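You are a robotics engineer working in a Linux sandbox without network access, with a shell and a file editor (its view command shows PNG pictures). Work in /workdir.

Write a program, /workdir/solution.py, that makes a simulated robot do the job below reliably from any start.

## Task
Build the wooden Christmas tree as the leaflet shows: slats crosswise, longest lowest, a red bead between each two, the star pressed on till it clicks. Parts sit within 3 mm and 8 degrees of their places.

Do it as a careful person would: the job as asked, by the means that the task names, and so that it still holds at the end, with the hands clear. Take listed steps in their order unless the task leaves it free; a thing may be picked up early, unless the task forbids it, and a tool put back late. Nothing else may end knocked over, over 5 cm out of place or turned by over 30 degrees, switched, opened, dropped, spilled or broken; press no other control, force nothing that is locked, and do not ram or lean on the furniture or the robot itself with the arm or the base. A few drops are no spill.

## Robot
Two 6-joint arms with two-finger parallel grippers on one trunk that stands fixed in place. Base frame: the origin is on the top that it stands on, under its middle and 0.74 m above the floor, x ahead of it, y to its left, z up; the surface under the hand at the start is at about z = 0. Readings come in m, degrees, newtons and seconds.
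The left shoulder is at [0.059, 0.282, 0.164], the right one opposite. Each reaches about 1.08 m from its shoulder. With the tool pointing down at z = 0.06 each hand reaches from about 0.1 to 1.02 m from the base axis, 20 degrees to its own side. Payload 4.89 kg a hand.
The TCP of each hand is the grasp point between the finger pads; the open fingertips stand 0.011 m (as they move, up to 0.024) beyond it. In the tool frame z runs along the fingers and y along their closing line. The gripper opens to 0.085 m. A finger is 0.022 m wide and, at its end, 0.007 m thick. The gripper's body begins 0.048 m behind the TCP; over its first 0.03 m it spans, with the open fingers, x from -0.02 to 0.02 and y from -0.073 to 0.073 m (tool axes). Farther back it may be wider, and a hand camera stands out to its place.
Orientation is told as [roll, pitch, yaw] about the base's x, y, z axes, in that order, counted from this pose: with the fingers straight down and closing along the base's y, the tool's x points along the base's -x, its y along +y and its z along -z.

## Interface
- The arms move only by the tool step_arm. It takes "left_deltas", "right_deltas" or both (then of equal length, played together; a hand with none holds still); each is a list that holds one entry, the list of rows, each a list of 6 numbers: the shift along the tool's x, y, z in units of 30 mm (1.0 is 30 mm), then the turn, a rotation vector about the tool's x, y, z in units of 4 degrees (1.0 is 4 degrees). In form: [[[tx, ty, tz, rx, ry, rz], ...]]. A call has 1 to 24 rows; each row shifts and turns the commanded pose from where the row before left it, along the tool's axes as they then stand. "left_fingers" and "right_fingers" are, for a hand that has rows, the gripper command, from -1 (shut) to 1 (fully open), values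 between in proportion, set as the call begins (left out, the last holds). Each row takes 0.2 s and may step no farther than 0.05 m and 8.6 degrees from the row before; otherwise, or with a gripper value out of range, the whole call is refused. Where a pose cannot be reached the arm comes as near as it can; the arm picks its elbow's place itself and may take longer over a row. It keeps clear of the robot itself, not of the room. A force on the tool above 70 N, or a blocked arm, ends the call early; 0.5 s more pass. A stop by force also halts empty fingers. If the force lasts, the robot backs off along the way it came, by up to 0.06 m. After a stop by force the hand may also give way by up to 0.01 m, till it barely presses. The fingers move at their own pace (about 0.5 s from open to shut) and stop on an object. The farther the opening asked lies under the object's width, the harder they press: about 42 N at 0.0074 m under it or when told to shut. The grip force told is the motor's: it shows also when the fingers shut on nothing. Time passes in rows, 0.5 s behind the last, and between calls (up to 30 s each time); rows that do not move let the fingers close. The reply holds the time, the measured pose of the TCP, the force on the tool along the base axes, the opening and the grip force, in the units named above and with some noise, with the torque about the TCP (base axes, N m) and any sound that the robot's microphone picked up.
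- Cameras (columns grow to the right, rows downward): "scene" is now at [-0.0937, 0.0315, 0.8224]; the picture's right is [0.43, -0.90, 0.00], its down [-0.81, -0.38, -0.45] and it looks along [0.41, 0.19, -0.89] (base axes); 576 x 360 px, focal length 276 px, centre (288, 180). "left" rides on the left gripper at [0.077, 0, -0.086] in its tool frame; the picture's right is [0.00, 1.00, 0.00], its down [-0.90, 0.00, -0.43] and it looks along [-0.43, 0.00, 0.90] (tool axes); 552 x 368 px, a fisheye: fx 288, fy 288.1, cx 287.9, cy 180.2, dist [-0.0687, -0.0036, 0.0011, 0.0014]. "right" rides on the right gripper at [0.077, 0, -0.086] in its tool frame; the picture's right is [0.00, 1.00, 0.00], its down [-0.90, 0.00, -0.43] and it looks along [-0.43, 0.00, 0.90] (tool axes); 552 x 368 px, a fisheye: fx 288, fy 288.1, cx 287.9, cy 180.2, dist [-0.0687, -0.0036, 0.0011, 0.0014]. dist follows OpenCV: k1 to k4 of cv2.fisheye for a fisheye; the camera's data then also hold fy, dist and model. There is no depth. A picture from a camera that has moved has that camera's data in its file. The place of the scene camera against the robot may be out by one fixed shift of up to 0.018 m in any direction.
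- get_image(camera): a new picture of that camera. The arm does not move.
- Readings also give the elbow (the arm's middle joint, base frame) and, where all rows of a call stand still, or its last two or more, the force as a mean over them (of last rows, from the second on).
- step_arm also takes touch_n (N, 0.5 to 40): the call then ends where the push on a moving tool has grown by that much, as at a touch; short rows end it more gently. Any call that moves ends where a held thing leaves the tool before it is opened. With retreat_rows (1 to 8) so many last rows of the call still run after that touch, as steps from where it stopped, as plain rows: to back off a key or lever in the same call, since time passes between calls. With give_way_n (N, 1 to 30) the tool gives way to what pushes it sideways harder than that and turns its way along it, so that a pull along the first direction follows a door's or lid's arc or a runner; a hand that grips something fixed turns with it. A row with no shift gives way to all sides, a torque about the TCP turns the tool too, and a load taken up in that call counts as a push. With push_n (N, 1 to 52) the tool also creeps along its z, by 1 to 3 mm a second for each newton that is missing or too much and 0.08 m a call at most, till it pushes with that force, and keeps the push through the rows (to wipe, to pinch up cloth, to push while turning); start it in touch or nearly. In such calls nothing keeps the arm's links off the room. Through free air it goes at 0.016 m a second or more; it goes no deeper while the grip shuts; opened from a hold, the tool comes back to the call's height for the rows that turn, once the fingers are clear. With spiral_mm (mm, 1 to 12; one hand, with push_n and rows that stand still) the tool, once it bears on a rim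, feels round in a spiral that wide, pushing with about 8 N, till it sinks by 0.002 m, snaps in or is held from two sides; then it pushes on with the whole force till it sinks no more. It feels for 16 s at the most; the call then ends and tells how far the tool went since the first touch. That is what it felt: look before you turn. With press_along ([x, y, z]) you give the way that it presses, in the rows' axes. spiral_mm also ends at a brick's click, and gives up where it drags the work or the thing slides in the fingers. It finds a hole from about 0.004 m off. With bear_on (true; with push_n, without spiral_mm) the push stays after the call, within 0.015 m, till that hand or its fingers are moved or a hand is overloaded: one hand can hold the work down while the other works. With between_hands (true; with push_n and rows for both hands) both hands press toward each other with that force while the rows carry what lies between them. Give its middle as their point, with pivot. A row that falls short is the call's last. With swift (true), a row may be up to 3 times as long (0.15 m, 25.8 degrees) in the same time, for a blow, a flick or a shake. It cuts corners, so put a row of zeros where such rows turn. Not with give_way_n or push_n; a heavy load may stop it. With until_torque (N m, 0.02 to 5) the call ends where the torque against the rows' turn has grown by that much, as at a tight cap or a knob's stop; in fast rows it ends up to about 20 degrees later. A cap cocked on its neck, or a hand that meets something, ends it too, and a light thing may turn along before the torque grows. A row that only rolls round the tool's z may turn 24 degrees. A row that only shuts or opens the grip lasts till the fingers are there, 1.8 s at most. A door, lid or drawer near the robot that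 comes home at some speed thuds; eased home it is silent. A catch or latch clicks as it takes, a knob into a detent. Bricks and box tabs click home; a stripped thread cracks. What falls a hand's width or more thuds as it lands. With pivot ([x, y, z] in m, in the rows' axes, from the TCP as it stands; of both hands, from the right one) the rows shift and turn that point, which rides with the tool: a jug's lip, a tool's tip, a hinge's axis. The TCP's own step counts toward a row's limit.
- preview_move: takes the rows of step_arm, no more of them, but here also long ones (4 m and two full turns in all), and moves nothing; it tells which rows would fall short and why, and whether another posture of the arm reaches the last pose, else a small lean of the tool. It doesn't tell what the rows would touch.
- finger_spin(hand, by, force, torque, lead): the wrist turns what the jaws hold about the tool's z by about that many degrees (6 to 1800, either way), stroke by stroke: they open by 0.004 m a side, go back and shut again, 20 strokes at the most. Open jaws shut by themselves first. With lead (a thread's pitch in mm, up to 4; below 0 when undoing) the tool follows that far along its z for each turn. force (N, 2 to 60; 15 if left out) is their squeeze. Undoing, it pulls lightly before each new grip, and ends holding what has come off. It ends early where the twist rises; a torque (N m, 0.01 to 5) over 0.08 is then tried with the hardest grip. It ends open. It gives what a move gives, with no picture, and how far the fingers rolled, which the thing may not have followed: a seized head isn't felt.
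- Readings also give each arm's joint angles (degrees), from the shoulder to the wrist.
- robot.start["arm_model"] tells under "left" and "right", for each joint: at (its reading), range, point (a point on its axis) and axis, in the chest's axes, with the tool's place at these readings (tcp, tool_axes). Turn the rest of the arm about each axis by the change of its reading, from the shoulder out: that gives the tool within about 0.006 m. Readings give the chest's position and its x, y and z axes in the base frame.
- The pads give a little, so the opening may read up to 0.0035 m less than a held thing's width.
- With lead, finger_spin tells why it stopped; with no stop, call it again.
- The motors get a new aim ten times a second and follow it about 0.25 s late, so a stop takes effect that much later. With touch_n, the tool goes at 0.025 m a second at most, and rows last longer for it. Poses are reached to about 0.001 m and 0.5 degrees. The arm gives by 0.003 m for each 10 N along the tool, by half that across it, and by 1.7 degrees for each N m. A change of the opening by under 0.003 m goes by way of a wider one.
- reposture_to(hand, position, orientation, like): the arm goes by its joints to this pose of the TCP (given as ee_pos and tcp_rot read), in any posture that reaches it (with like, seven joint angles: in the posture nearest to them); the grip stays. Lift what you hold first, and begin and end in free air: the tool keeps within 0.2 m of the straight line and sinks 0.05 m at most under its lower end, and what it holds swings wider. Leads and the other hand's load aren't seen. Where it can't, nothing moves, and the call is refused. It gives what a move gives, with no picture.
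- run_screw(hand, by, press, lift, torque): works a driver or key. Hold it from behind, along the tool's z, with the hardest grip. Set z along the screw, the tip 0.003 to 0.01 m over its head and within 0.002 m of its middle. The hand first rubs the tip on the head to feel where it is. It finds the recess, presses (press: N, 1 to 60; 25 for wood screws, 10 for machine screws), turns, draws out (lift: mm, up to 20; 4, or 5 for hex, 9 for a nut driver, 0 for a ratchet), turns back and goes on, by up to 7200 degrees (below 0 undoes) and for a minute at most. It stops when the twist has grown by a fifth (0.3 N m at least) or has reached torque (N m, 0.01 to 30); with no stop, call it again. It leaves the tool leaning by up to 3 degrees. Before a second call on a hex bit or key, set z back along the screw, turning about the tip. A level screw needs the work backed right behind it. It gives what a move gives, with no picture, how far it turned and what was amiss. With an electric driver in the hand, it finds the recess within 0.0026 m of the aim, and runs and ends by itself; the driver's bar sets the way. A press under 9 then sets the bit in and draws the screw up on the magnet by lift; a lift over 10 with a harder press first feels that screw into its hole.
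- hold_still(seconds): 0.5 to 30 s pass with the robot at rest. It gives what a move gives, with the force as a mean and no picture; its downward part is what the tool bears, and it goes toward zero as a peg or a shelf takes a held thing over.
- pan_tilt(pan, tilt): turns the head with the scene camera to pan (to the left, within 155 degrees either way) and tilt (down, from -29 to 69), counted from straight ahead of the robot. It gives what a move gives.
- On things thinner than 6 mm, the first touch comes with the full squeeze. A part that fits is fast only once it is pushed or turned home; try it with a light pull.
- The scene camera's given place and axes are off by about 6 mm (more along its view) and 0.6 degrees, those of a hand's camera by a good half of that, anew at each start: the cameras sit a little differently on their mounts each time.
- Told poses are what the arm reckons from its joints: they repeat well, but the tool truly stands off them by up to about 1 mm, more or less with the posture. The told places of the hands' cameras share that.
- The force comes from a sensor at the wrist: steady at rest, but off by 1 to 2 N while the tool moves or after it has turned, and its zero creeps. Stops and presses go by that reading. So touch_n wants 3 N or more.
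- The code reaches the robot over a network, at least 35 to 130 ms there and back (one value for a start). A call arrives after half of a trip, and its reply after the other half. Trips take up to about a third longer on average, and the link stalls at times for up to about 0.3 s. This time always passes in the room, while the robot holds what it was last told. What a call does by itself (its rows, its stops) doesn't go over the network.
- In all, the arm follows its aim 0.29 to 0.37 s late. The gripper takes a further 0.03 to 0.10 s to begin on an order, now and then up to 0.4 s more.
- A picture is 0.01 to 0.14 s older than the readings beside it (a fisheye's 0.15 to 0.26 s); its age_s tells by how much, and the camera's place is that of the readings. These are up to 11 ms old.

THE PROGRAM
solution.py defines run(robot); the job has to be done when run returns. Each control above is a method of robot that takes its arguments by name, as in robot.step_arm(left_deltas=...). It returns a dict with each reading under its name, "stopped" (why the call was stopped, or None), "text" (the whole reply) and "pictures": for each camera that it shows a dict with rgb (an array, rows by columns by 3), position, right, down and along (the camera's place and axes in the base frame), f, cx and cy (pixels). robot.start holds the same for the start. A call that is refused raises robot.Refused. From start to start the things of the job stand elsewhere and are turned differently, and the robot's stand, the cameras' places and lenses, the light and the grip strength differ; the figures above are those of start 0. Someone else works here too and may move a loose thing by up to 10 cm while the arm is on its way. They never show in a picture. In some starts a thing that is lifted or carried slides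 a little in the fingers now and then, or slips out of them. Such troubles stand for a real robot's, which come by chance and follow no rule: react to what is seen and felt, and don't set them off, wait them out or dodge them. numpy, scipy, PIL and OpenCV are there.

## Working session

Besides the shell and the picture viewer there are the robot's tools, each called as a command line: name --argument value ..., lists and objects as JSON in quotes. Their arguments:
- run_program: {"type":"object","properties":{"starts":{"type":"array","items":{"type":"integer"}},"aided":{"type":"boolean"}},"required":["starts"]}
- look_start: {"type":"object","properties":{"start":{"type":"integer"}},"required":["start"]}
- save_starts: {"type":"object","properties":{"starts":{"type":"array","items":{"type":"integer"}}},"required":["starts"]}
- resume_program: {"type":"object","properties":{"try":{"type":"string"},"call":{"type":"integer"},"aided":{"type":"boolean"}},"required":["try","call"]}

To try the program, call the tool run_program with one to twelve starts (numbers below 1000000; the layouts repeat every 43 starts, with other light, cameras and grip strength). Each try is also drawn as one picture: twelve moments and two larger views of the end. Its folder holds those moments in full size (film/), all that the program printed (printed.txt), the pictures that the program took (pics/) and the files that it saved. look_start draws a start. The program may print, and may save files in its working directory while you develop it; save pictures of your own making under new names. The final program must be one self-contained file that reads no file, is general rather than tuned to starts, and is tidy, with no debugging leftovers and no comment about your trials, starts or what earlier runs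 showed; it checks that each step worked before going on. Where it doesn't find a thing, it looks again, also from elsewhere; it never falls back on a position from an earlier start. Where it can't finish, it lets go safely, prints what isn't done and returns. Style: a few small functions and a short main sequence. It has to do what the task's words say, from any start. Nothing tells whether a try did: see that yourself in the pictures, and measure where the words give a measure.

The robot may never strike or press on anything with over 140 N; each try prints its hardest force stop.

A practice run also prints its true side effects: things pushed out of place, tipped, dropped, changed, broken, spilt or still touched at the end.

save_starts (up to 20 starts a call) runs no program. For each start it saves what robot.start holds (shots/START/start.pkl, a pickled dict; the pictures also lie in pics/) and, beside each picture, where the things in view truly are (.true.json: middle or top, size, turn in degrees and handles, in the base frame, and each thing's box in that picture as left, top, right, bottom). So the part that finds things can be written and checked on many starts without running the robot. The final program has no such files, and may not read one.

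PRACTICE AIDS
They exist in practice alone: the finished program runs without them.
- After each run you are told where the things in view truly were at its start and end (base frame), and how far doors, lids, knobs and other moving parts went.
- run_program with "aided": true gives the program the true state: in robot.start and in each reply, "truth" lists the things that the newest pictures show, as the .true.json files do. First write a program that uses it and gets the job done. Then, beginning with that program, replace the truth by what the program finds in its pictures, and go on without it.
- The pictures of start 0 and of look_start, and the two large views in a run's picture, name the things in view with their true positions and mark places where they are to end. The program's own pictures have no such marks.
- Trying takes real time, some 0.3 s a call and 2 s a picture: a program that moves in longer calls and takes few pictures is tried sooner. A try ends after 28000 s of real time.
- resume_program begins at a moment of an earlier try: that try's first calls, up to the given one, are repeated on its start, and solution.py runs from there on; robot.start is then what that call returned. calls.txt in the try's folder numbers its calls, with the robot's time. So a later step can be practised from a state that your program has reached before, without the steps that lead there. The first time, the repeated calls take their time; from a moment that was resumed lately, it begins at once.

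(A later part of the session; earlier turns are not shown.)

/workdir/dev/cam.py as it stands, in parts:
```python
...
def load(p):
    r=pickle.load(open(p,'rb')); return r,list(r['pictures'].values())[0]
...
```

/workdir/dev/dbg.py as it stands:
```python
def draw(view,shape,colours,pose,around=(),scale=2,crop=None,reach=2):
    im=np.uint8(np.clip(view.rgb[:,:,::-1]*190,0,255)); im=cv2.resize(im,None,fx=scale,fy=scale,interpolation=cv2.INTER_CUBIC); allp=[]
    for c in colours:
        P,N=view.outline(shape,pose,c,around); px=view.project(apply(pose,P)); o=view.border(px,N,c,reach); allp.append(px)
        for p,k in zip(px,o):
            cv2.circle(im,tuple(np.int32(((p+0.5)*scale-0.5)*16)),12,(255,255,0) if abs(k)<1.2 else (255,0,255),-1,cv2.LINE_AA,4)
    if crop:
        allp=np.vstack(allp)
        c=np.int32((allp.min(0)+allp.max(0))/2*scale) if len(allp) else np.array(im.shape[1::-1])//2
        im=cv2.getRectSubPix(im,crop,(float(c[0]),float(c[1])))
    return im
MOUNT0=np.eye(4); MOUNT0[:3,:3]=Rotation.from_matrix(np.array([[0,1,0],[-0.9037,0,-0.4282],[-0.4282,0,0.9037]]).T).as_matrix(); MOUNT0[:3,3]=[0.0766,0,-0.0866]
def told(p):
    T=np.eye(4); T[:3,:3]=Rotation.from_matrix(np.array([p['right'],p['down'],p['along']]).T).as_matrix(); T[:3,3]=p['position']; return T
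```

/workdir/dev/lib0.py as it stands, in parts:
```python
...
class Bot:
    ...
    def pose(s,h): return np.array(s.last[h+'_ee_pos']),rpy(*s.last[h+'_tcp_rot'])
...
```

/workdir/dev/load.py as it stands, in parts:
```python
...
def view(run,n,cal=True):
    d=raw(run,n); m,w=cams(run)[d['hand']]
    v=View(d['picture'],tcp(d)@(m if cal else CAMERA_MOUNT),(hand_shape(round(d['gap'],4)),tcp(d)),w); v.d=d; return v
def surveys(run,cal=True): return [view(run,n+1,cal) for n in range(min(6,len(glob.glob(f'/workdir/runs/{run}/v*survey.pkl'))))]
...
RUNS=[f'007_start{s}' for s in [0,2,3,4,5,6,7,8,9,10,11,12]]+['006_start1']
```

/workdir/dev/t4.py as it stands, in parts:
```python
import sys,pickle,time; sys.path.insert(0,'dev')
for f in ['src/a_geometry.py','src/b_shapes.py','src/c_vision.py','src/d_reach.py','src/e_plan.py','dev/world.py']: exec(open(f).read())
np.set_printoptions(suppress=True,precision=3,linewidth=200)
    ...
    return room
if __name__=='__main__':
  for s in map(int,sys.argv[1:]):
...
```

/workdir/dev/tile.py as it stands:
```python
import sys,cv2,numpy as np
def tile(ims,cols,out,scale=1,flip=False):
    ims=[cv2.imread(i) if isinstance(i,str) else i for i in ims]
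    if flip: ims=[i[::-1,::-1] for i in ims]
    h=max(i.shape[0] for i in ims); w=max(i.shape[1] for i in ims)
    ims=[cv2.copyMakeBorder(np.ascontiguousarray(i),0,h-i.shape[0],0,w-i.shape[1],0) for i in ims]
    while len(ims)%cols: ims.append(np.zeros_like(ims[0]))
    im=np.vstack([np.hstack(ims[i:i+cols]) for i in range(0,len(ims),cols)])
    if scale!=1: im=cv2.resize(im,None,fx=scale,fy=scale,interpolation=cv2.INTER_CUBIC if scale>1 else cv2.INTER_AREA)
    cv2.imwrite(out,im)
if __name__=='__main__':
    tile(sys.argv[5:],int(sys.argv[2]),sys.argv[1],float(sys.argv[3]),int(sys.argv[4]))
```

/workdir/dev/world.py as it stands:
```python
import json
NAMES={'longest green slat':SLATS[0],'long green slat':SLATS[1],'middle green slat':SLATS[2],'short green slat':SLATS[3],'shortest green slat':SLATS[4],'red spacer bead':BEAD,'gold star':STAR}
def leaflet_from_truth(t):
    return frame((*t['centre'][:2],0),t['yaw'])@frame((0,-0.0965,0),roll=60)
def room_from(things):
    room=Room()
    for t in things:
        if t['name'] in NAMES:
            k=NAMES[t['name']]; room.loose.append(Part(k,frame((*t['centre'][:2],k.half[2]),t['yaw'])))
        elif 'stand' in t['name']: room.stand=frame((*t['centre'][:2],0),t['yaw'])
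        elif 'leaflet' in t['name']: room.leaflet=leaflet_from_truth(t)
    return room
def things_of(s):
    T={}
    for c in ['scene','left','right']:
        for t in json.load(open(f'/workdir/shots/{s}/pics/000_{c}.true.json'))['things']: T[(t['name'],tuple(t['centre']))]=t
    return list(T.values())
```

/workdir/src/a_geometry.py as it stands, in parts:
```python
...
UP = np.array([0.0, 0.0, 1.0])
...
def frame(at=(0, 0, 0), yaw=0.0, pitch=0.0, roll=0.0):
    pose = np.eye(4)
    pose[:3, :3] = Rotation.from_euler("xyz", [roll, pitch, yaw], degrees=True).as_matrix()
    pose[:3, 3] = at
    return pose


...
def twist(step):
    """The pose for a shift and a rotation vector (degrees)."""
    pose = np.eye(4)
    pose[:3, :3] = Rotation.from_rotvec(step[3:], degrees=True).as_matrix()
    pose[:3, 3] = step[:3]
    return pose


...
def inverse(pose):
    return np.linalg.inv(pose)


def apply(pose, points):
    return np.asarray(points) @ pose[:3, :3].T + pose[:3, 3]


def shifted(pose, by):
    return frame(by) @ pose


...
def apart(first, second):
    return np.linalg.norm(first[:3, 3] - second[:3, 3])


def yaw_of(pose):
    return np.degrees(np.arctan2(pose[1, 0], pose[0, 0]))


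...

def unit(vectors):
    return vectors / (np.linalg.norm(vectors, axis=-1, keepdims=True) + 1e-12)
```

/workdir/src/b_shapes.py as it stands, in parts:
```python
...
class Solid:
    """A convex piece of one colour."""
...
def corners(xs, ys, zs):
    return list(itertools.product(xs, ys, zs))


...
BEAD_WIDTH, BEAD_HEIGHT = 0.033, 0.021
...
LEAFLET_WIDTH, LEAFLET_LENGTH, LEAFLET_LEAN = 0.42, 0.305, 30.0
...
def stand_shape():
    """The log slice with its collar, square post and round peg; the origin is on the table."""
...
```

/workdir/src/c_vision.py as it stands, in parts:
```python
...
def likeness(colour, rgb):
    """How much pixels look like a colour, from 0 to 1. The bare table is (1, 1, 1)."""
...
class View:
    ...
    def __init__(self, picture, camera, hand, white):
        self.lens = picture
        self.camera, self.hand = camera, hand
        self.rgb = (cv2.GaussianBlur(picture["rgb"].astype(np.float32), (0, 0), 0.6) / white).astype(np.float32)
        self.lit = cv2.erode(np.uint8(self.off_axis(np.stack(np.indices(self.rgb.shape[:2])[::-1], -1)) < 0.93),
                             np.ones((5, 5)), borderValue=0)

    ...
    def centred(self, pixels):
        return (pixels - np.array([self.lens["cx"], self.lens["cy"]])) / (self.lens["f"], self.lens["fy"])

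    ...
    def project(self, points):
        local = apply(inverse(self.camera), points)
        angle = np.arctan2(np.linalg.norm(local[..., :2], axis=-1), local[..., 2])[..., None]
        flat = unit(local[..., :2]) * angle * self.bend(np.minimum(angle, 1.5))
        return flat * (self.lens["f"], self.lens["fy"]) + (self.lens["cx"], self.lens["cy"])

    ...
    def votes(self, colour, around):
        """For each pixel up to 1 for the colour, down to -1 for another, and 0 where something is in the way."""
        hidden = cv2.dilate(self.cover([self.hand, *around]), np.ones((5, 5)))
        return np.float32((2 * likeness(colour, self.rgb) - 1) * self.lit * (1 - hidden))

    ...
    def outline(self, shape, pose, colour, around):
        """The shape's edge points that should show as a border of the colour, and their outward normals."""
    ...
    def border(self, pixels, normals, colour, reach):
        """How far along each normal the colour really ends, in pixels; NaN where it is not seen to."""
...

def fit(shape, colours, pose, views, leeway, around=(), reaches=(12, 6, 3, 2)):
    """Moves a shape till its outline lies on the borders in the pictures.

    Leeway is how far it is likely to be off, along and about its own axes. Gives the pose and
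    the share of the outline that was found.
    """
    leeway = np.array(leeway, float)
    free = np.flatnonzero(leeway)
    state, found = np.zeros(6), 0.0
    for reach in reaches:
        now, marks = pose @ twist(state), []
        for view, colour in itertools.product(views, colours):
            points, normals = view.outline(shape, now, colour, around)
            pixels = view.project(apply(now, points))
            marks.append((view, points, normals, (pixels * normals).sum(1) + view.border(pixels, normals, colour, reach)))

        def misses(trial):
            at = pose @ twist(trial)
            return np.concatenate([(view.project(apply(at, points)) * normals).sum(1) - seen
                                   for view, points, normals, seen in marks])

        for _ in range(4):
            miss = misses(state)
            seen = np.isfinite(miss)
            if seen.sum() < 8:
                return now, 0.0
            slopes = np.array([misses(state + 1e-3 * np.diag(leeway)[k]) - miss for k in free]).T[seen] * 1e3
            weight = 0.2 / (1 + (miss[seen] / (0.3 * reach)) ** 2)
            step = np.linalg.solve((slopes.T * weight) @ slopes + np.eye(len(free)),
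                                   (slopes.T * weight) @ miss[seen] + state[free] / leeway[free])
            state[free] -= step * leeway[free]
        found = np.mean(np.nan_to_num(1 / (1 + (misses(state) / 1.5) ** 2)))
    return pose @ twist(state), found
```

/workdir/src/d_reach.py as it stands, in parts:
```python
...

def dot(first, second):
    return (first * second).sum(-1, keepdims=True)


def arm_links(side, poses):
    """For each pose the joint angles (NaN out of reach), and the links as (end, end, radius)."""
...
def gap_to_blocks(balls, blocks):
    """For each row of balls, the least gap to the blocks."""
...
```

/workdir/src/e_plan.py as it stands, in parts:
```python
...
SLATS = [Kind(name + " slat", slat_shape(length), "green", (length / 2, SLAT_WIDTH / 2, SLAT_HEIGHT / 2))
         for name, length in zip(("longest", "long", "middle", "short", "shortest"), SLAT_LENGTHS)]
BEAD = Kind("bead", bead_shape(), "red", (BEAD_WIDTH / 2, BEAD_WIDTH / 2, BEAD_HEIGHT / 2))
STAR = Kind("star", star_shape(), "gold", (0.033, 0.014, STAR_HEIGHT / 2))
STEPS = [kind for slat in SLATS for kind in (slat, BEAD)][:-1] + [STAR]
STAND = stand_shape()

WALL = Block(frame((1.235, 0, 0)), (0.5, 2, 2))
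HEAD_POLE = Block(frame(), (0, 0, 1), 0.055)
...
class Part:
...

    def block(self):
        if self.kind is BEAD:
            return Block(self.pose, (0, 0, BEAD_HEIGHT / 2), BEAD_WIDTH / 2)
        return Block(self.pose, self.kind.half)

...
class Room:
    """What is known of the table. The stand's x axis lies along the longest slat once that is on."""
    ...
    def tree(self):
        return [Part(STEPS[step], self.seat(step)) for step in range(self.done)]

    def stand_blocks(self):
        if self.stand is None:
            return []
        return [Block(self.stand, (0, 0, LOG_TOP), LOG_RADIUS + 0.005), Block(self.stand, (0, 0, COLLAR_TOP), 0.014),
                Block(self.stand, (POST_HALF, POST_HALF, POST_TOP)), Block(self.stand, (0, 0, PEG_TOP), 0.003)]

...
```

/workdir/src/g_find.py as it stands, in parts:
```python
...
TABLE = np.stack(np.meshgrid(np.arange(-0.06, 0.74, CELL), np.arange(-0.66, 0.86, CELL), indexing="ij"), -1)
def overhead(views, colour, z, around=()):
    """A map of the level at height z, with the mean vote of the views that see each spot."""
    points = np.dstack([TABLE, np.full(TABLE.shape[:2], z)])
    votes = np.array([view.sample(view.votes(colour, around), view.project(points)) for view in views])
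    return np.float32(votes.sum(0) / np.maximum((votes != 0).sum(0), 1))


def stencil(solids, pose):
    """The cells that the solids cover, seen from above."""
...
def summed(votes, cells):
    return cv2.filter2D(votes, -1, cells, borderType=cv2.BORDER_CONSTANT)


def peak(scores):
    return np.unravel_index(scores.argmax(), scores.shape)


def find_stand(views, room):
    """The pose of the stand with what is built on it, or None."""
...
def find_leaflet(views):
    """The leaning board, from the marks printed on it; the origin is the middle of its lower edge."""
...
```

```bash
cd /workdir && python - <<'E'
s=open('src/c_vision.py').read()
s=s.replace('''        self.lens = picture
''','''        self.lens = picture
        self.focal, self.centre = np.array([picture["f"], picture["fy"]]), np.array([picture["cx"], picture["cy"]]) - 0.5
''')
s=s.replace('''        return (pixels - np.array([self.lens["cx"], self.lens["cy"]])) / (self.lens["f"], self.lens["fy"])''','''        return (pixels - self.centre) / self.focal''')
s=s.replace('''        return flat * (self.lens["f"], self.lens["fy"]) + (self.lens["cx"], self.lens["cy"])''','''        return flat * self.focal + self.centre''')
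open('src/c_vision.py','w').write(s)
s=open('src/e_plan.py').read()
s=s.replace('''    def block(self):
        if self.kind is BEAD:''','''    def body(self):
        return self.kind.shape, self.pose

    def block(self):
        if self.kind is BEAD:''')
s=s.replace('''    def stand_blocks(self):''','''    def fixtures(self):
        """The shapes and poses of the stand, the tree and the leaflet, as far as they are known."""
        bodies = [(STAND, self.stand), (LEAFLET, self.leaflet)] + [part.body() for part in self.tree()]
        return [(shape, pose) for shape, pose in bodies if pose is not None]

    def stand_blocks(self):''')
s=s.replace("STAND = stand_shape()\n","STAND = stand_shape()\nLEAFLET = [Solid(\"white\", corners((-LEAFLET_WIDTH / 2, LEAFLET_WIDTH / 2), (0, LEAFLET_LENGTH), (-0.003, 0)))]\n")
open('src/e_plan.py','w').write(s)
s=open('src/g_find.py').read()
s+='''

def rests(kind):
    """The poses in which a part may lie on the table, at every turn that looks different."""
    upright = frame(kind.half[2] * UP)
    if kind is BEAD:
        return [upright] + [frame(BEAD_WIDTH / 2 * UP, yaw, roll=90) for yaw in range(0, 180, 20)]
    fallen = [frame(0.011 * UP, yaw, roll=97) for yaw in range(0, 360, 20)] if kind is STAR else []
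    return [frame(yaw=yaw) @ upright for yaw in range(0, 180, 15 if kind is STAR else 5)] + fallen


def find_parts(views, kinds, around):
    """The parts of these kinds (all of one colour) that lie on the table."""
    colour, parts = kinds[0].colour, []
    votes = [view.votes(colour, around) for view in views]
    level = overhead(views, colour, 0.01, around)
    ...
'''
E
cat >> src/g_find.py <<'E'


def rests(kind):
    """The poses in which a part may lie on the table, at every turn that looks different."""
    upright = frame(kind.half[2] * UP)
    if kind is BEAD:
        return [upright] + [frame(BEAD_WIDTH / 2 * UP, yaw, roll=90) for yaw in range(0, 180, 20)]
    fallen = [frame(0.011 * UP, yaw, roll=97) for yaw in range(0, 360, 20)] if kind is STAR else []
    return [frame(yaw=yaw) @ upright for yaw in range(0, 180, 15 if kind is STAR else 5)] + fallen


def painted(kind):
    return [solid for solid in kind.shape if solid.colour == kind.colour]


def candidates(views, kinds, around):
    """For each patch of the kinds' colour on the table, the parts that may be lying there, the likeliest first."""
    options = [(kind, rest, stencil(painted(kind), rest)) for kind in kinds for rest in rests(kind)]
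    levels = {z: overhead(views, kinds[0].colour, z, around) for z in {rest[2, 3] for _, rest, _ in options}}
    for _ in range(8):
        coloured = np.max(list(levels.values()), axis=0)
        patch = cv2.blur(coloured, (3, 3))
        if patch.max() < 0.4:
            return
        window = tuple(slice(max(k - 75, 0), k + 75) for k in peak(patch))
        ...
E
python - <<'E'
s=open('/workdir/src/g_find.py').read()
s=s[:s.index('def candidates(')]
s+='''def likeliest(views, kinds, around):
    """For each kind and way of lying, the place where it explains most of its colour; the best first."""
    levels, guesses = {}, []
    for kind in kinds:
        for rest in rests(kind):
            z = rest[2, 3]
            if z not in levels:
                levels[z] = overhead(views, kind.colour, z, around)
            scores = summed(levels[z], stencil(painted(kind), rest))
            guesses.append((scores.max(), Part(kind, shifted(rest, (*TABLE[peak(scores)], 0)))))
    return sorted(guesses, key=lambda guess: -guess[0])
'''
open('/workdir/src/g_find.py','w').write(s)
E
cat > dev/p6.py <<'E'
exec(open('/workdir/dev/load.py').read())
for run in RUNS[:3]:
    vs=surveys(run); T=room_from(things_of(int(run.split('start')[1])))
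    for kinds in (SLATS,[BEAD],[STAR]):
        t=time.time(); G=likeliest(vs,kinds,T.fixtures()); print('%.1fs'%(time.time()-t),[(round(float(s)),p.kind.name,(p.pose[:3,3]*1000).round().tolist(),round(yaw_of(p.pose))) for s,p in G[:4]])
E
OMP_NUM_THREADS=1 python dev/p6.py
```

```text
1.7s [(605, 'longest slat', [390.0, 534.0, 6.0], 80), (547, 'longest slat', [390.0, 534.0, 6.0], 75), (521, 'long slat', [393.0, 546.0, 6.0], 80), (515, 'longest slat', [390.0, 537.0, 6.0], 85)]
0.3s [(63, 'bead', [294.0, 39.0, 10.0], 0), (53, 'bead', [294.0, 39.0, 16.0], 80), (53, 'bead', [294.0, 39.0, 16.0], 100), (52, 'bead', [345.0, 147.0, 16.0], 60)]
0.4s [(27, 'star', [297.0, -126.0, 40.0], 105), (20, 'star', [300.0, -123.0, 40.0], 90), (3, 'star', [300.0, -117.0, 40.0], 75), (0, 'star', [-30.0, 195.0, 11.0], 40)]
1.7s [(668, 'longest slat', [384.0, 471.0, 6.0], 90), (595, 'longest slat', [384.0, 474.0, 6.0], 85), (576, 'long slat', [384.0, 486.0, 6.0], 90), (535, 'long slat', [384.0, 486.0, 6.0], 85)]
0.3s [(77, 'bead', [378.0, 111.0, 10.0], 0), (62, 'bead', [378.0, 111.0, 16.0], 80), (62, 'bead', [378.0, 111.0, 16.0], 100), (61, 'bead', [378.0, 111.0, 16.0], 60)]
0.5s [(61, 'star', [249.0, -183.0, 40.0], 105), (56, 'star', [249.0, -189.0, 40.0], 120), (52, 'star', [249.0, -183.0, 40.0], 90), (44, 'star', [249.0, -183.0, 40.0], 75)]
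1.7s [(691, 'longest slat', [465.0, 405.0, 6.0], 85), (612, 'longest slat', [465.0, 408.0, 6.0], 90), (579, 'long slat', [465.0, 399.0, 6.0], 85), (570, 'longest slat', [465.0, 408.0, 6.0], 80)]
0.3s [(80, 'bead', [414.0, -33.0, 10.0], 0), (66, 'bead', [414.0, -33.0, 16.0], 100), (66, 'bead', [414.0, -33.0, 16.0], 120), (65, 'bead', [414.0, -33.0, 16.0], 80)]
0.4s [(59, 'star', [252.0, -192.0, 40.0], 60), (56, 'star', [252.0, -192.0, 40.0], 45), (51, 'star', [255.0, -186.0, 40.0], 75), (45, 'star', [255.0, -183.0, 40.0], 90)]
```

```bash
cd /workdir && python - <<'E'
s=open('src/c_vision.py').read()
s=s[:s.index('def fit(')]+'''def fit(shape, colours, pose, views, leeway, around=(), reaches=(12, 6, 3, 2)):
    """Moves a shape till its outline lies on the borders in the pictures.

    Leeway is how far it is likely to be off, along and about its own axes. Gives the pose and
    the share of the outline that was found, for the axis on which that is least.
    """
    leeway = np.array(leeway, float)
    nudges = np.diag(leeway)[leeway > 0]
    state = np.zeros(len(nudges))

    def places(marks, trial):
        at = pose @ twist(trial @ nudges)
        return np.concatenate([dot(view.project(apply(at, points)), normals)[:, 0] for view, _, points, normals in marks])

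    for reach in reaches:
        now = pose @ twist(state @ nudges)
        marks = [(view, colour, *view.outline(shape, now, colour, around)) for view in views for colour in colours]
        expected = places(marks, state)
        seen = expected + np.concatenate([view.border(view.project(apply(now, points)), normals, colour, reach)
                                          for view, colour, points, normals in marks])
        if np.isfinite(seen).sum() < 8:
            return now, 0.0
        slopes = np.array([places(marks, state + step) - expected for step in 1e-3 * np.eye(len(state))]) * 1e3
        for _ in range(5):
            miss = np.nan_to_num(places(marks, state) - seen, nan=1e6)
            weighted = slopes * 0.2 / (1 + (miss / (0.3 * reach)) ** 2)
            state -= np.linalg.solve(weighted @ slopes.T + np.eye(len(state)), weighted @ miss + state)
    found = np.abs(slopes) @ (1 / (1 + (miss / 1.5) ** 2)) / (np.abs(slopes).sum(1) + 1e-9)
    return pose @ twist(state @ nudges), found.min()
'''
open('src/c_vision.py','w').write(s)
s=open('src/d_reach.py').read()
d='''def dot(first, second):
    return (first * second).sum(-1, keepdims=True)


'''
s=s.replace(d,''); open('src/d_reach.py','w').write(s)
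s=open('src/a_geometry.py').read()
s=s.replace('def unit(vectors):',d+'def unit(vectors):'); open('src/a_geometry.py','w').write(s)
s=open('src/g_find.py').read()
s+='''

def fit_lying(part, views, around, reaches):
    """Fits a part that lies on the table; it may have slid and turned there."""
    level = frame(part.pose[:3, 3])
    lying = inverse(level) @ part.pose
    shape = [Solid(solid.colour, apply(lying, solid.corners)) for solid in part.kind.shape]
    pose, found = fit(shape, [part.kind.colour], level, views, (0.01, 0.01, 0, 0, 0, 10), around, reaches)
    return pose @ lying, found


def find_parts(views, kinds, around):
    """The parts of these kinds, all of one colour, that lie on the table."""
    parts, ruled_out = [], []
    for _ in range(8):
        guesses = likeliest(views, kinds, around + [part.body() for part in parts + ruled_out])
        if guesses[0][0] < 8:
            break
        best = guesses[0][1]
        rivals = {(part.kind.name, part.upright()): part for score, part in guesses[::-1]
                  if score > 0.7 * guesses[0][0] and apart(part.pose, best.pose) < 0.03}
        fits = [(*fit_lying(part, views, around + [other.body() for other in parts], (6, 3, 2)), part.kind)
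                for part in rivals.values()]
        pose, found, kind = max(fits, key=lambda result: result[1])
        print(round(guesses[0][0]), [(k.name, round(float(p[2, 2])), round(float(q), 2)) for p, q, k in fits])
        (parts if found > 0.4 else ruled_out).append(Part(kind, pose))
    return parts
'''
open('src/g_find.py','w').write(s)
s=open('src/e_plan.py').read()
s=s.replace('''    def block(self):
        if self.kind is BEAD:''','''    def upright(self):
        return self.pose[2, 2] > 0.9

    def block(self):
        if self.kind is BEAD:''')
open('src/e_plan.py','w').write(s)
E
cat > dev/p6.py <<'E'
exec(open('/workdir/dev/load.py').read())
def report(parts,T):
    out=[]
    for p in parts:
        c=[q for q in T.loose if q.kind is p.kind]; q=min(c,key=lambda q:apart(q.pose,p.pose))
        out.append('%s %.1f%s%s'%(p.kind.name.split()[0],apart(q.pose,p.pose)*1000,'' if p.kind is BEAD else '/%.0f'%((yaw_of(p.pose)-yaw_of(q.pose)+90)%180-90),'' if p.upright() else ' FALLEN'))
    return ', '.join(out)
if __name__=='__main__':
  for run in [RUNS[int(k)] for k in sys.argv[1:]]:
    vs=surveys(run); T=room_from(things_of(int(run.split('start')[1]))); t=time.time(); R=Room(); R.stand=find_stand(vs,R); R.leaflet=find_leaflet(vs)
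    parts=[p for kinds in (SLATS,[BEAD],[STAR]) for p in find_parts(vs,kinds,R.fixtures())]
    print(run,len(parts),'%.1fs'%(time.time()-t),report(parts,T))
E
OMP_NUM_THREADS=1 python dev/p6.py 0 7
```

```text
605 [('long slat', 1, 0.5), ('longest slat', 1, 0.62)]
503 [('longest slat', 1, 0.36), ('middle slat', 1, 0.53), ('long slat', 1, 0.55)]
355 [('short slat', 1, 0.41), ('middle slat', 1, 0.56)]
236 [('short slat', 1, 0.53)]
136 [('shortest slat', 1, 0.62)]
63 [('bead', 0, 0.47), ('bead', 1, 0.63)]
63 [('bead', 0, 0.47), ('bead', 1, 0.63)]
61 [('bead', 0, 0.52), ('bead', 1, 0.57)]
60 [('bead', 0, 0.55), ('bead', 1, 0.66)]
27 [('star', 1, 0.63)]
007_start0 10 16.6s longest 3.0/0, long 2.6/0, middle 2.6/-0, short 4.8/0, shortest 4.7/-0, bead 4.1, bead 4.4, bead 3.6, bead 4.2, star 4.6/-0
648 [('long slat', 1, 0.22), ('longest slat', 1, 0.63)]
384 [('middle slat', 1, 0.44), ('long slat', 1, 0.58)]
359 [('short slat', 1, 0.56), ('middle slat', 1, 0.63)]
270 [('short slat', 1, 0.73)]
127 [('shortest slat', 1, 0.64)]
78 [('bead', 0, 0.54), ('bead', 1, 0.74)]
76 [('bead', 0, 0.64), ('bead', 1, 0.75)]
75 [('bead', 0, 0.6), ('bead', 1, 0.74)]
72 [('bead', 0, 0.55), ('bead', 1, 0.77)]
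44 [('star', 1, 0.43)]
007_start8 10 16.1s longest 0.7/0, long 2.8/-1, middle 0.4/-0, short 3.8/1, shortest 2.8/2, bead 2.4, bead 1.4, bead 2.8, bead 2.6, star 1.2/-6
```

```bash
cd /workdir && python - <<'E'
s=open('src/g_find.py').read()
s=s[:s.index('def painted(')]+'''def find_parts(views, kinds, around):
    """The parts of these kinds, all of one colour, that lie on the table; the plainest first."""
    guesses = [Part(kind, rest) for kind in kinds for rest in rests(kind)]
    levels = {z: overhead(views, kinds[0].colour, z, around) for z in {guess.pose[2, 3] for guess in guesses}}
    gain, choice = np.zeros(TABLE.shape[:2]), np.zeros(TABLE.shape[:2], int)
    for number, guess in enumerate(guesses):
        cells = stencil([solid for solid in guess.kind.shape if solid.colour == guess.kind.colour], guess.pose)
        score = summed(levels[guess.pose[2, 3]], cells)
        better = score > np.maximum(gain, 0.1 * cells.sum())
        gain[better], choice[better] = score[better], number
    parts, spots = [], np.dstack([TABLE, np.zeros((*TABLE.shape[:2], 2))]).reshape(-1, 1, 4)
    while gain.max() > 0:
        guess = guesses[choice[peak(gain)]]
        part = Part(guess.kind, shifted(guess.pose, (*TABLE[peak(gain)], 0)))
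        spots[..., 2] = part.pose[2, 3]
        g=gain.max()
        gain[gap_to_blocks(spots, [part.block()]).reshape(gain.shape) < 0.012] = 0
        part.pose, q = fit_lying(part, views, around, (6, 3, 2))
        part.fill=g/stencil([solid for solid in guess.kind.shape if solid.colour == guess.kind.colour], guess.pose).sum(); part.q=q
        parts.append(part)
    return parts


def fit_lying(part, views, around, reaches):
    """Fits a part that lies on the table; it may have slid and turned there."""
    level = frame(part.pose[:3, 3])
    lying = inverse(level) @ part.pose
    shape = [Solid(solid.colour, apply(lying, solid.corners)) for solid in part.kind.shape]
    pose, found = fit(shape, [part.kind.colour], level, views, (0.01, 0.01, 0, 0, 0, 10), around, reaches)
    return pose @ lying, found
'''
open('src/g_find.py','w').write(s)
s=open('dev/p6.py').read()
s=s.replace("'' if p.upright() else ' FALLEN'))","'' if p.upright() else ' FALLEN')+' [%.0f %.0f]'%(100*p.fill,100*p.q))")
open('dev/p6.py','w').write(s)
E
(OMP_NUM_THREADS=1 python dev/p6.py 0 1 2 3 4 5 6 > /tmp/a.txt &  OMP_NUM_THREADS=1 python dev/p6.py 7 8 9 10 11 12 > /tmp/b.txt; wait); cat /tmp/a.txt /tmp/b.txt
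```

```text
007_start0 11 4.7s longest 3.0/0 [77 62], long 2.6/0 [80 55], middle 2.6/-0 [74 56], short 4.8/0 [70 53], longest 69.9/-28 [23 13], shortest 4.7/-0 [71 62], bead 4.1 [64 63], bead 4.4 [63 63], bead 3.6 [61 57], bead 4.2 [60 66], star 4.6/-0 [21 63]
007_start2 14 5.4s longest 2.0/-0 [85 76], long 1.6/0 [85 72], middle 2.1/-0 [79 72], short 0.8/0 [79 79], long 43.5/42 [32 18], shortest 0.9/-0 [74 79], long 108.8/44 [23 17], middle 45.7/-87 [28 15], middle 56.6/-89 [27 22], bead 0.6 [77 83], bead 1.4 [75 90], bead 1.2 [74 93], bead 1.9 [69 89], star 1.6/-2 [49 63]
007_start3 10 5.3s longest 3.0/-0 [87 76], long 1.6/-0 [84 70], middle 2.5/-1 [79 73], short 2.1/-1 [79 70], shortest 1.2/1 [73 74], bead 2.0 [80 81], bead 1.3 [77 81], bead 2.5 [76 80], bead 0.8 [72 81], star 1.5/1 [47 67]
007_start4 9 5.0s longest 1.6/0 [81 73], long 1.0/-0 [81 72], middle 1.6/0 [79 76], short 0.9/0 [82 75], shortest 0.8/1 [62 62], bead 1.6 [82 90], bead 1.0 [81 91], bead 0.8 [78 91], bead 0.8 [78 92]
007_start5 12 5.9s longest 1.2/-1 [86 81], long 0.6/-0 [82 71], middle 1.2/-0 [85 78], short 1.7/0 [84 78], shortest 2.5/-1 [80 74], longest 49.4/47 [13 11], middle 139.2/76 [11 29], bead 1.9 [83 83], bead 1.5 [78 83], bead 2.0 [77 83], bead 1.4 [70 87], star 1.2/-0 [37 62]
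007_start6 11 5.7s longest 2.0/0 [83 74], long 2.0/-0 [76 61], middle 1.8/-0 [76 70], short 2.0/0 [76 72], shortest 1.5/0 [68 77], longest 103.6/-21 [13 14], bead 1.5 [79 89], bead 1.6 [75 87], bead 1.4 [73 91], bead 1.3 [71 88], star 1.0/-1 [24 56]
007_start7 12 5.5s longest 0.9/-0 [82 69], long 1.4/0 [82 71], middle 0.3/-2 [76 66], short 1.2/-0 [84 75], longest 42.4/-29 [26 14], shortest 0.6/0 [71 72], middle 33.5/-71 [27 16], bead 0.2 [78 83], bead 1.0 [75 79], bead 1.1 [71 83], bead 0.9 [69 85], star 0.7/0 [34 59]
007_start8 10 5.5s longest 0.7/0 [82 63], long 2.8/-1 [62 58], middle 0.4/-0 [76 63], short 3.8/1 [81 73], shortest 2.8/2 [66 64], bead 2.4 [78 74], bead 1.4 [76 75], bead 2.8 [75 74], bead 2.6 [73 77], star 1.2/-6 [35 43]
007_start9 10 5.1s longest 0.5/1 [85 81], long 0.5/-0 [82 73], middle 0.4/0 [78 71], short 1.1/1 [78 75], shortest 1.3/1 [71 66], bead 0.5 [71 86], bead 0.8 [71 86], bead 0.4 [65 86], bead 0.7 [64 83], star 0.4/-2 [40 56]
007_start10 11 5.5s longest 1.0/0 [84 79], long 0.9/-0 [81 76], middle 0.6/1 [79 76], short 0.5/0 [84 78], shortest 0.4/-0 [68 69], long 82.1/-38 [15 22], bead 0.7 [84 83], bead 0.5 [80 87], bead 0.5 [77 88], bead 0.2 [67 89], star 0.8/1 [24 71]
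007_start11 13 5.5s longest 1.6/-0 [88 79], long 1.5/0 [85 74], middle 1.3/-0 [81 77], short 4.2/0 [88 76], long 166.8/-64 [31 16], long 180.2/11 [26 23], shortest 3.5/-0 [69 64], middle 59.5/80 [18 24], bead 3.1 [79 84], bead 3.2 [78 91], bead 3.5 [76 90], bead 3.0 [73 91], star 3.4/0 [34 53]
007_start12 12 5.6s longest 2.1/0 [83 82], long 0.9/-0 [85 81], middle 1.4/-0 [77 71], short 1.1/0 [79 68], shortest 1.3/-0 [72 66], middle 57.2/85 [18 18], middle 43.5/81 [10 7], bead 0.4 [77 74], bead 0.7 [74 78], bead 0.6 [66 77], bead 0.3 [66 78], star 0.9/1 [39 48]
006_start1 14 5.5s longest 3.1/-0 [85 76], long 2.9/-0 [82 72], middle 2.7/0 [79 74], short 2.4/-0 [84 81], longest 40.5/-26 [27 24], longest 105.0/29 [19 17], shortest 2.1/-0 [72 75], middle 41.7/73 [30 16], middle 45.5/73 [12 20], bead 2.5 [87 85], bead 2.1 [77 86], bead 2.8 [69 84], bead 2.3 [57 84], star 2.2/-0 [30 69]
```

```bash
cd /workdir && python - <<'E'
s=open('src/c_vision.py').read()
s=s.replace("return np.float32((2 * likeness(colour, self.rgb) - 1) * self.lit * (1 - hidden))","return np.float32((2 * cv2.dilate(likeness(colour, self.rgb), np.ones((3, 3))) - 1) * self.lit * (1 - hidden))")
open('src/c_vision.py','w').write(s)
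E
(OMP_NUM_THREADS=1 python dev/p6.py 0 1 2 3 4 5 6 > /tmp/a.txt &  OMP_NUM_THREADS=1 python dev/p6.py 7 8 9 10 11 12 > /tmp/b.txt; wait); cat /tmp/a.txt /tmp/b.txt | sed 's/bead [0-9.]* //g'; python - <<'E'
exec(open('/workdir/dev/load.py').read())
ims=[]
for run in ('007_start4','007_start6','007_start8'):
    vs=surveys(run); T=room_from(things_of(int(run.split('start')[1]))); p=[p for p in T.loose if p.kind is STAR][0]
    for v in vs[:3]:
        ims.append(draw(v,STAR.shape,['gold'],p.pose,scale=6,crop=(300,300)))
        c=v.project(p.pose[:3,3]); ims.append(cv2.resize(cv2.getRectSubPix(np.uint8(255*np.dstack([likeness('gold',v.rgb)]*3)),(50,50),tuple(map(float,c))),(300,300)))
tile(ims,6,'/workdir/dev/a.png')
E
```

```text
007_start0 13 5.5s longest 3.0/0 [94 62], long 2.6/0 [93 55], middle 2.6/-0 [91 56], longest 67.5/-22 [40 19], short 4.8/0 [86 53], shortest 4.7/-0 [92 62], longest 38.6/-26 [15 22], long 72.6/59 [16 14], [90 63], [89 63], [87 66], [87 57], star 4.6/-0 [56 63]
007_start2 19 5.5s longest 2.0/-0 [95 76], long 1.6/0 [96 72], middle 2.1/-0 [93 72], short 0.8/0 [95 79], long 44.5/42 [50 18], longest 29.6/39 [29 17], middle 41.6/-84 [45 12], long 103.6/-49 [31 16], shortest 0.9/-0 [93 79], middle 72.5/52 [24 19], middle 70.1/-84 [19 24], middle 119.6/86 [11 6], middle 117.7/85 [11 6], middle 114.2/87 [10 6], [94 83], [94 90], [93 93], [91 88], star 1.6/-2 [72 63]
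007_start3 14 6.4s longest 3.0/-0 [97 77], long 1.6/-0 [95 70], middle 2.5/-1 [95 73], short 2.2/-1 [94 70], shortest 1.2/1 [92 74], longest 7.5/9 [12 25], longest 80.4/2 [11 6], longest 71.3/-19 [11 10], long 354.0/88 [12 10], [97 81], [95 81], [95 80], [93 81], star 1.7/1 [73 67]
007_start4 14 7.5s longest 1.6/0 [94 73], long 1.0/-0 [95 72], middle 1.6/0 [95 76], short 0.9/0 [97 75], shortest 0.9/1 [90 63], longest 60.7/-43 [20 13], longest 194.4/-51 [13 12], long 181.3/84 [13 10], middle 167.1/-72 [11 14], [96 90], [96 91], [95 92], [95 91], star 1.4/0 [40 49]
007_start5 18 7.1s longest 1.2/-1 [96 81], long 0.6/-0 [95 71], middle 1.2/-0 [97 78], short 1.7/0 [97 78], longest 49.4/47 [25 11], shortest 2.6/-2 [96 75], long 217.3/84 [21 21], longest 53.1/-1 [14 3], long 213.1/56 [16 20], longest 106.0/88 [10 29], long 312.9/56 [11 12], middle 146.7/75 [12 7], middle 157.4/75 [10 8], [97 83], [94 83], [93 83], [90 86], star 1.2/-0 [67 62]
007_start6 17 6.9s longest 2.0/0 [96 74], long 2.0/-0 [92 61], middle 1.8/-0 [92 70], short 2.0/0 [95 72], shortest 1.5/-0 [93 76], longest 103.6/-21 [20 14], longest 135.7/-19 [18 11], longest 57.2/49 [13 13], longest 115.4/-83 [13 33], long 86.4/-75 [13 17], longest 106.4/88 [10 38], long 151.0/85 [12 9], [95 89], [93 87], [92 91], [92 88], star 1.0/-1 [63 56]
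007_start7 13 6.6s longest 0.9/-0 [94 69], long 1.4/0 [95 71], middle 0.3/-2 [93 66], short 1.2/-0 [98 75], longest 42.4/-29 [42 14], middle 33.1/-73 [41 16], shortest 0.6/0 [93 72], long 73.9/81 [10 26], [96 83], [94 79], [92 84], [91 85], star 0.6/-0 [66 59]
007_start8 10 5.7s longest 0.7/0 [94 63], long 2.4/-1 [73 59], middle 0.4/-0 [94 63], short 3.8/1 [92 73], shortest 2.8/1 [87 65], [95 74], [94 74], [94 75], [93 78], star 1.1/-6 [65 43]
007_start9 12 5.3s longest 0.5/1 [95 81], long 0.5/-0 [94 73], middle 0.4/0 [93 71], short 1.1/1 [93 75], shortest 1.3/1 [93 66], long 207.0/-83 [15 16], long 210.0/62 [12 16], [93 86], [93 86], [89 85], [89 83], star 0.4/-2 [67 56]
007_start10 12 5.6s longest 1.0/0 [96 79], long 0.9/-0 [94 76], middle 0.6/1 [93 76], short 0.5/-0 [94 78], longest 170.4/-38 [24 14], shortest 0.4/-0 [90 69], longest 170.5/-42 [12 17], [98 85], [96 87], [94 88], [86 89], star 0.8/1 [58 71]
007_start11 13 10.1s longest 1.6/-0 [97 79], long 1.5/0 [97 74], middle 1.3/-0 [96 77], short 4.2/0 [98 76], longest 45.2/-36 [42 15], long 178.1/16 [37 18], shortest 3.5/-0 [94 64], middle 59.7/79 [24 25], [95 84], [95 91], [94 90], [92 91], star 3.4/0 [72 53]
007_start12 14 6.7s longest 2.1/0 [96 82], long 0.9/-0 [96 81], middle 1.4/-0 [93 71], short 1.1/0 [96 68], shortest 1.3/0 [94 65], long 75.5/-46 [24 21], long 169.8/-84 [22 18], long 173.4/-26 [19 9], long 181.7/-19 [13 17], [95 74], [93 78], [92 77], [88 78], star 0.8/1 [69 48]
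006_start1 14 6.5s longest 3.1/-0 [96 76], long 2.9/-0 [96 72], middle 2.7/0 [94 74], longest 40.5/-26 [44 24], short 2.4/-0 [98 81], longest 105.0/29 [35 17], middle 41.7/73 [47 16], shortest 2.1/-0 [92 74], middle 45.5/73 [30 20], [99 85], [94 86], [89 84], [84 84], star 2.2/-0 [64 69]
```

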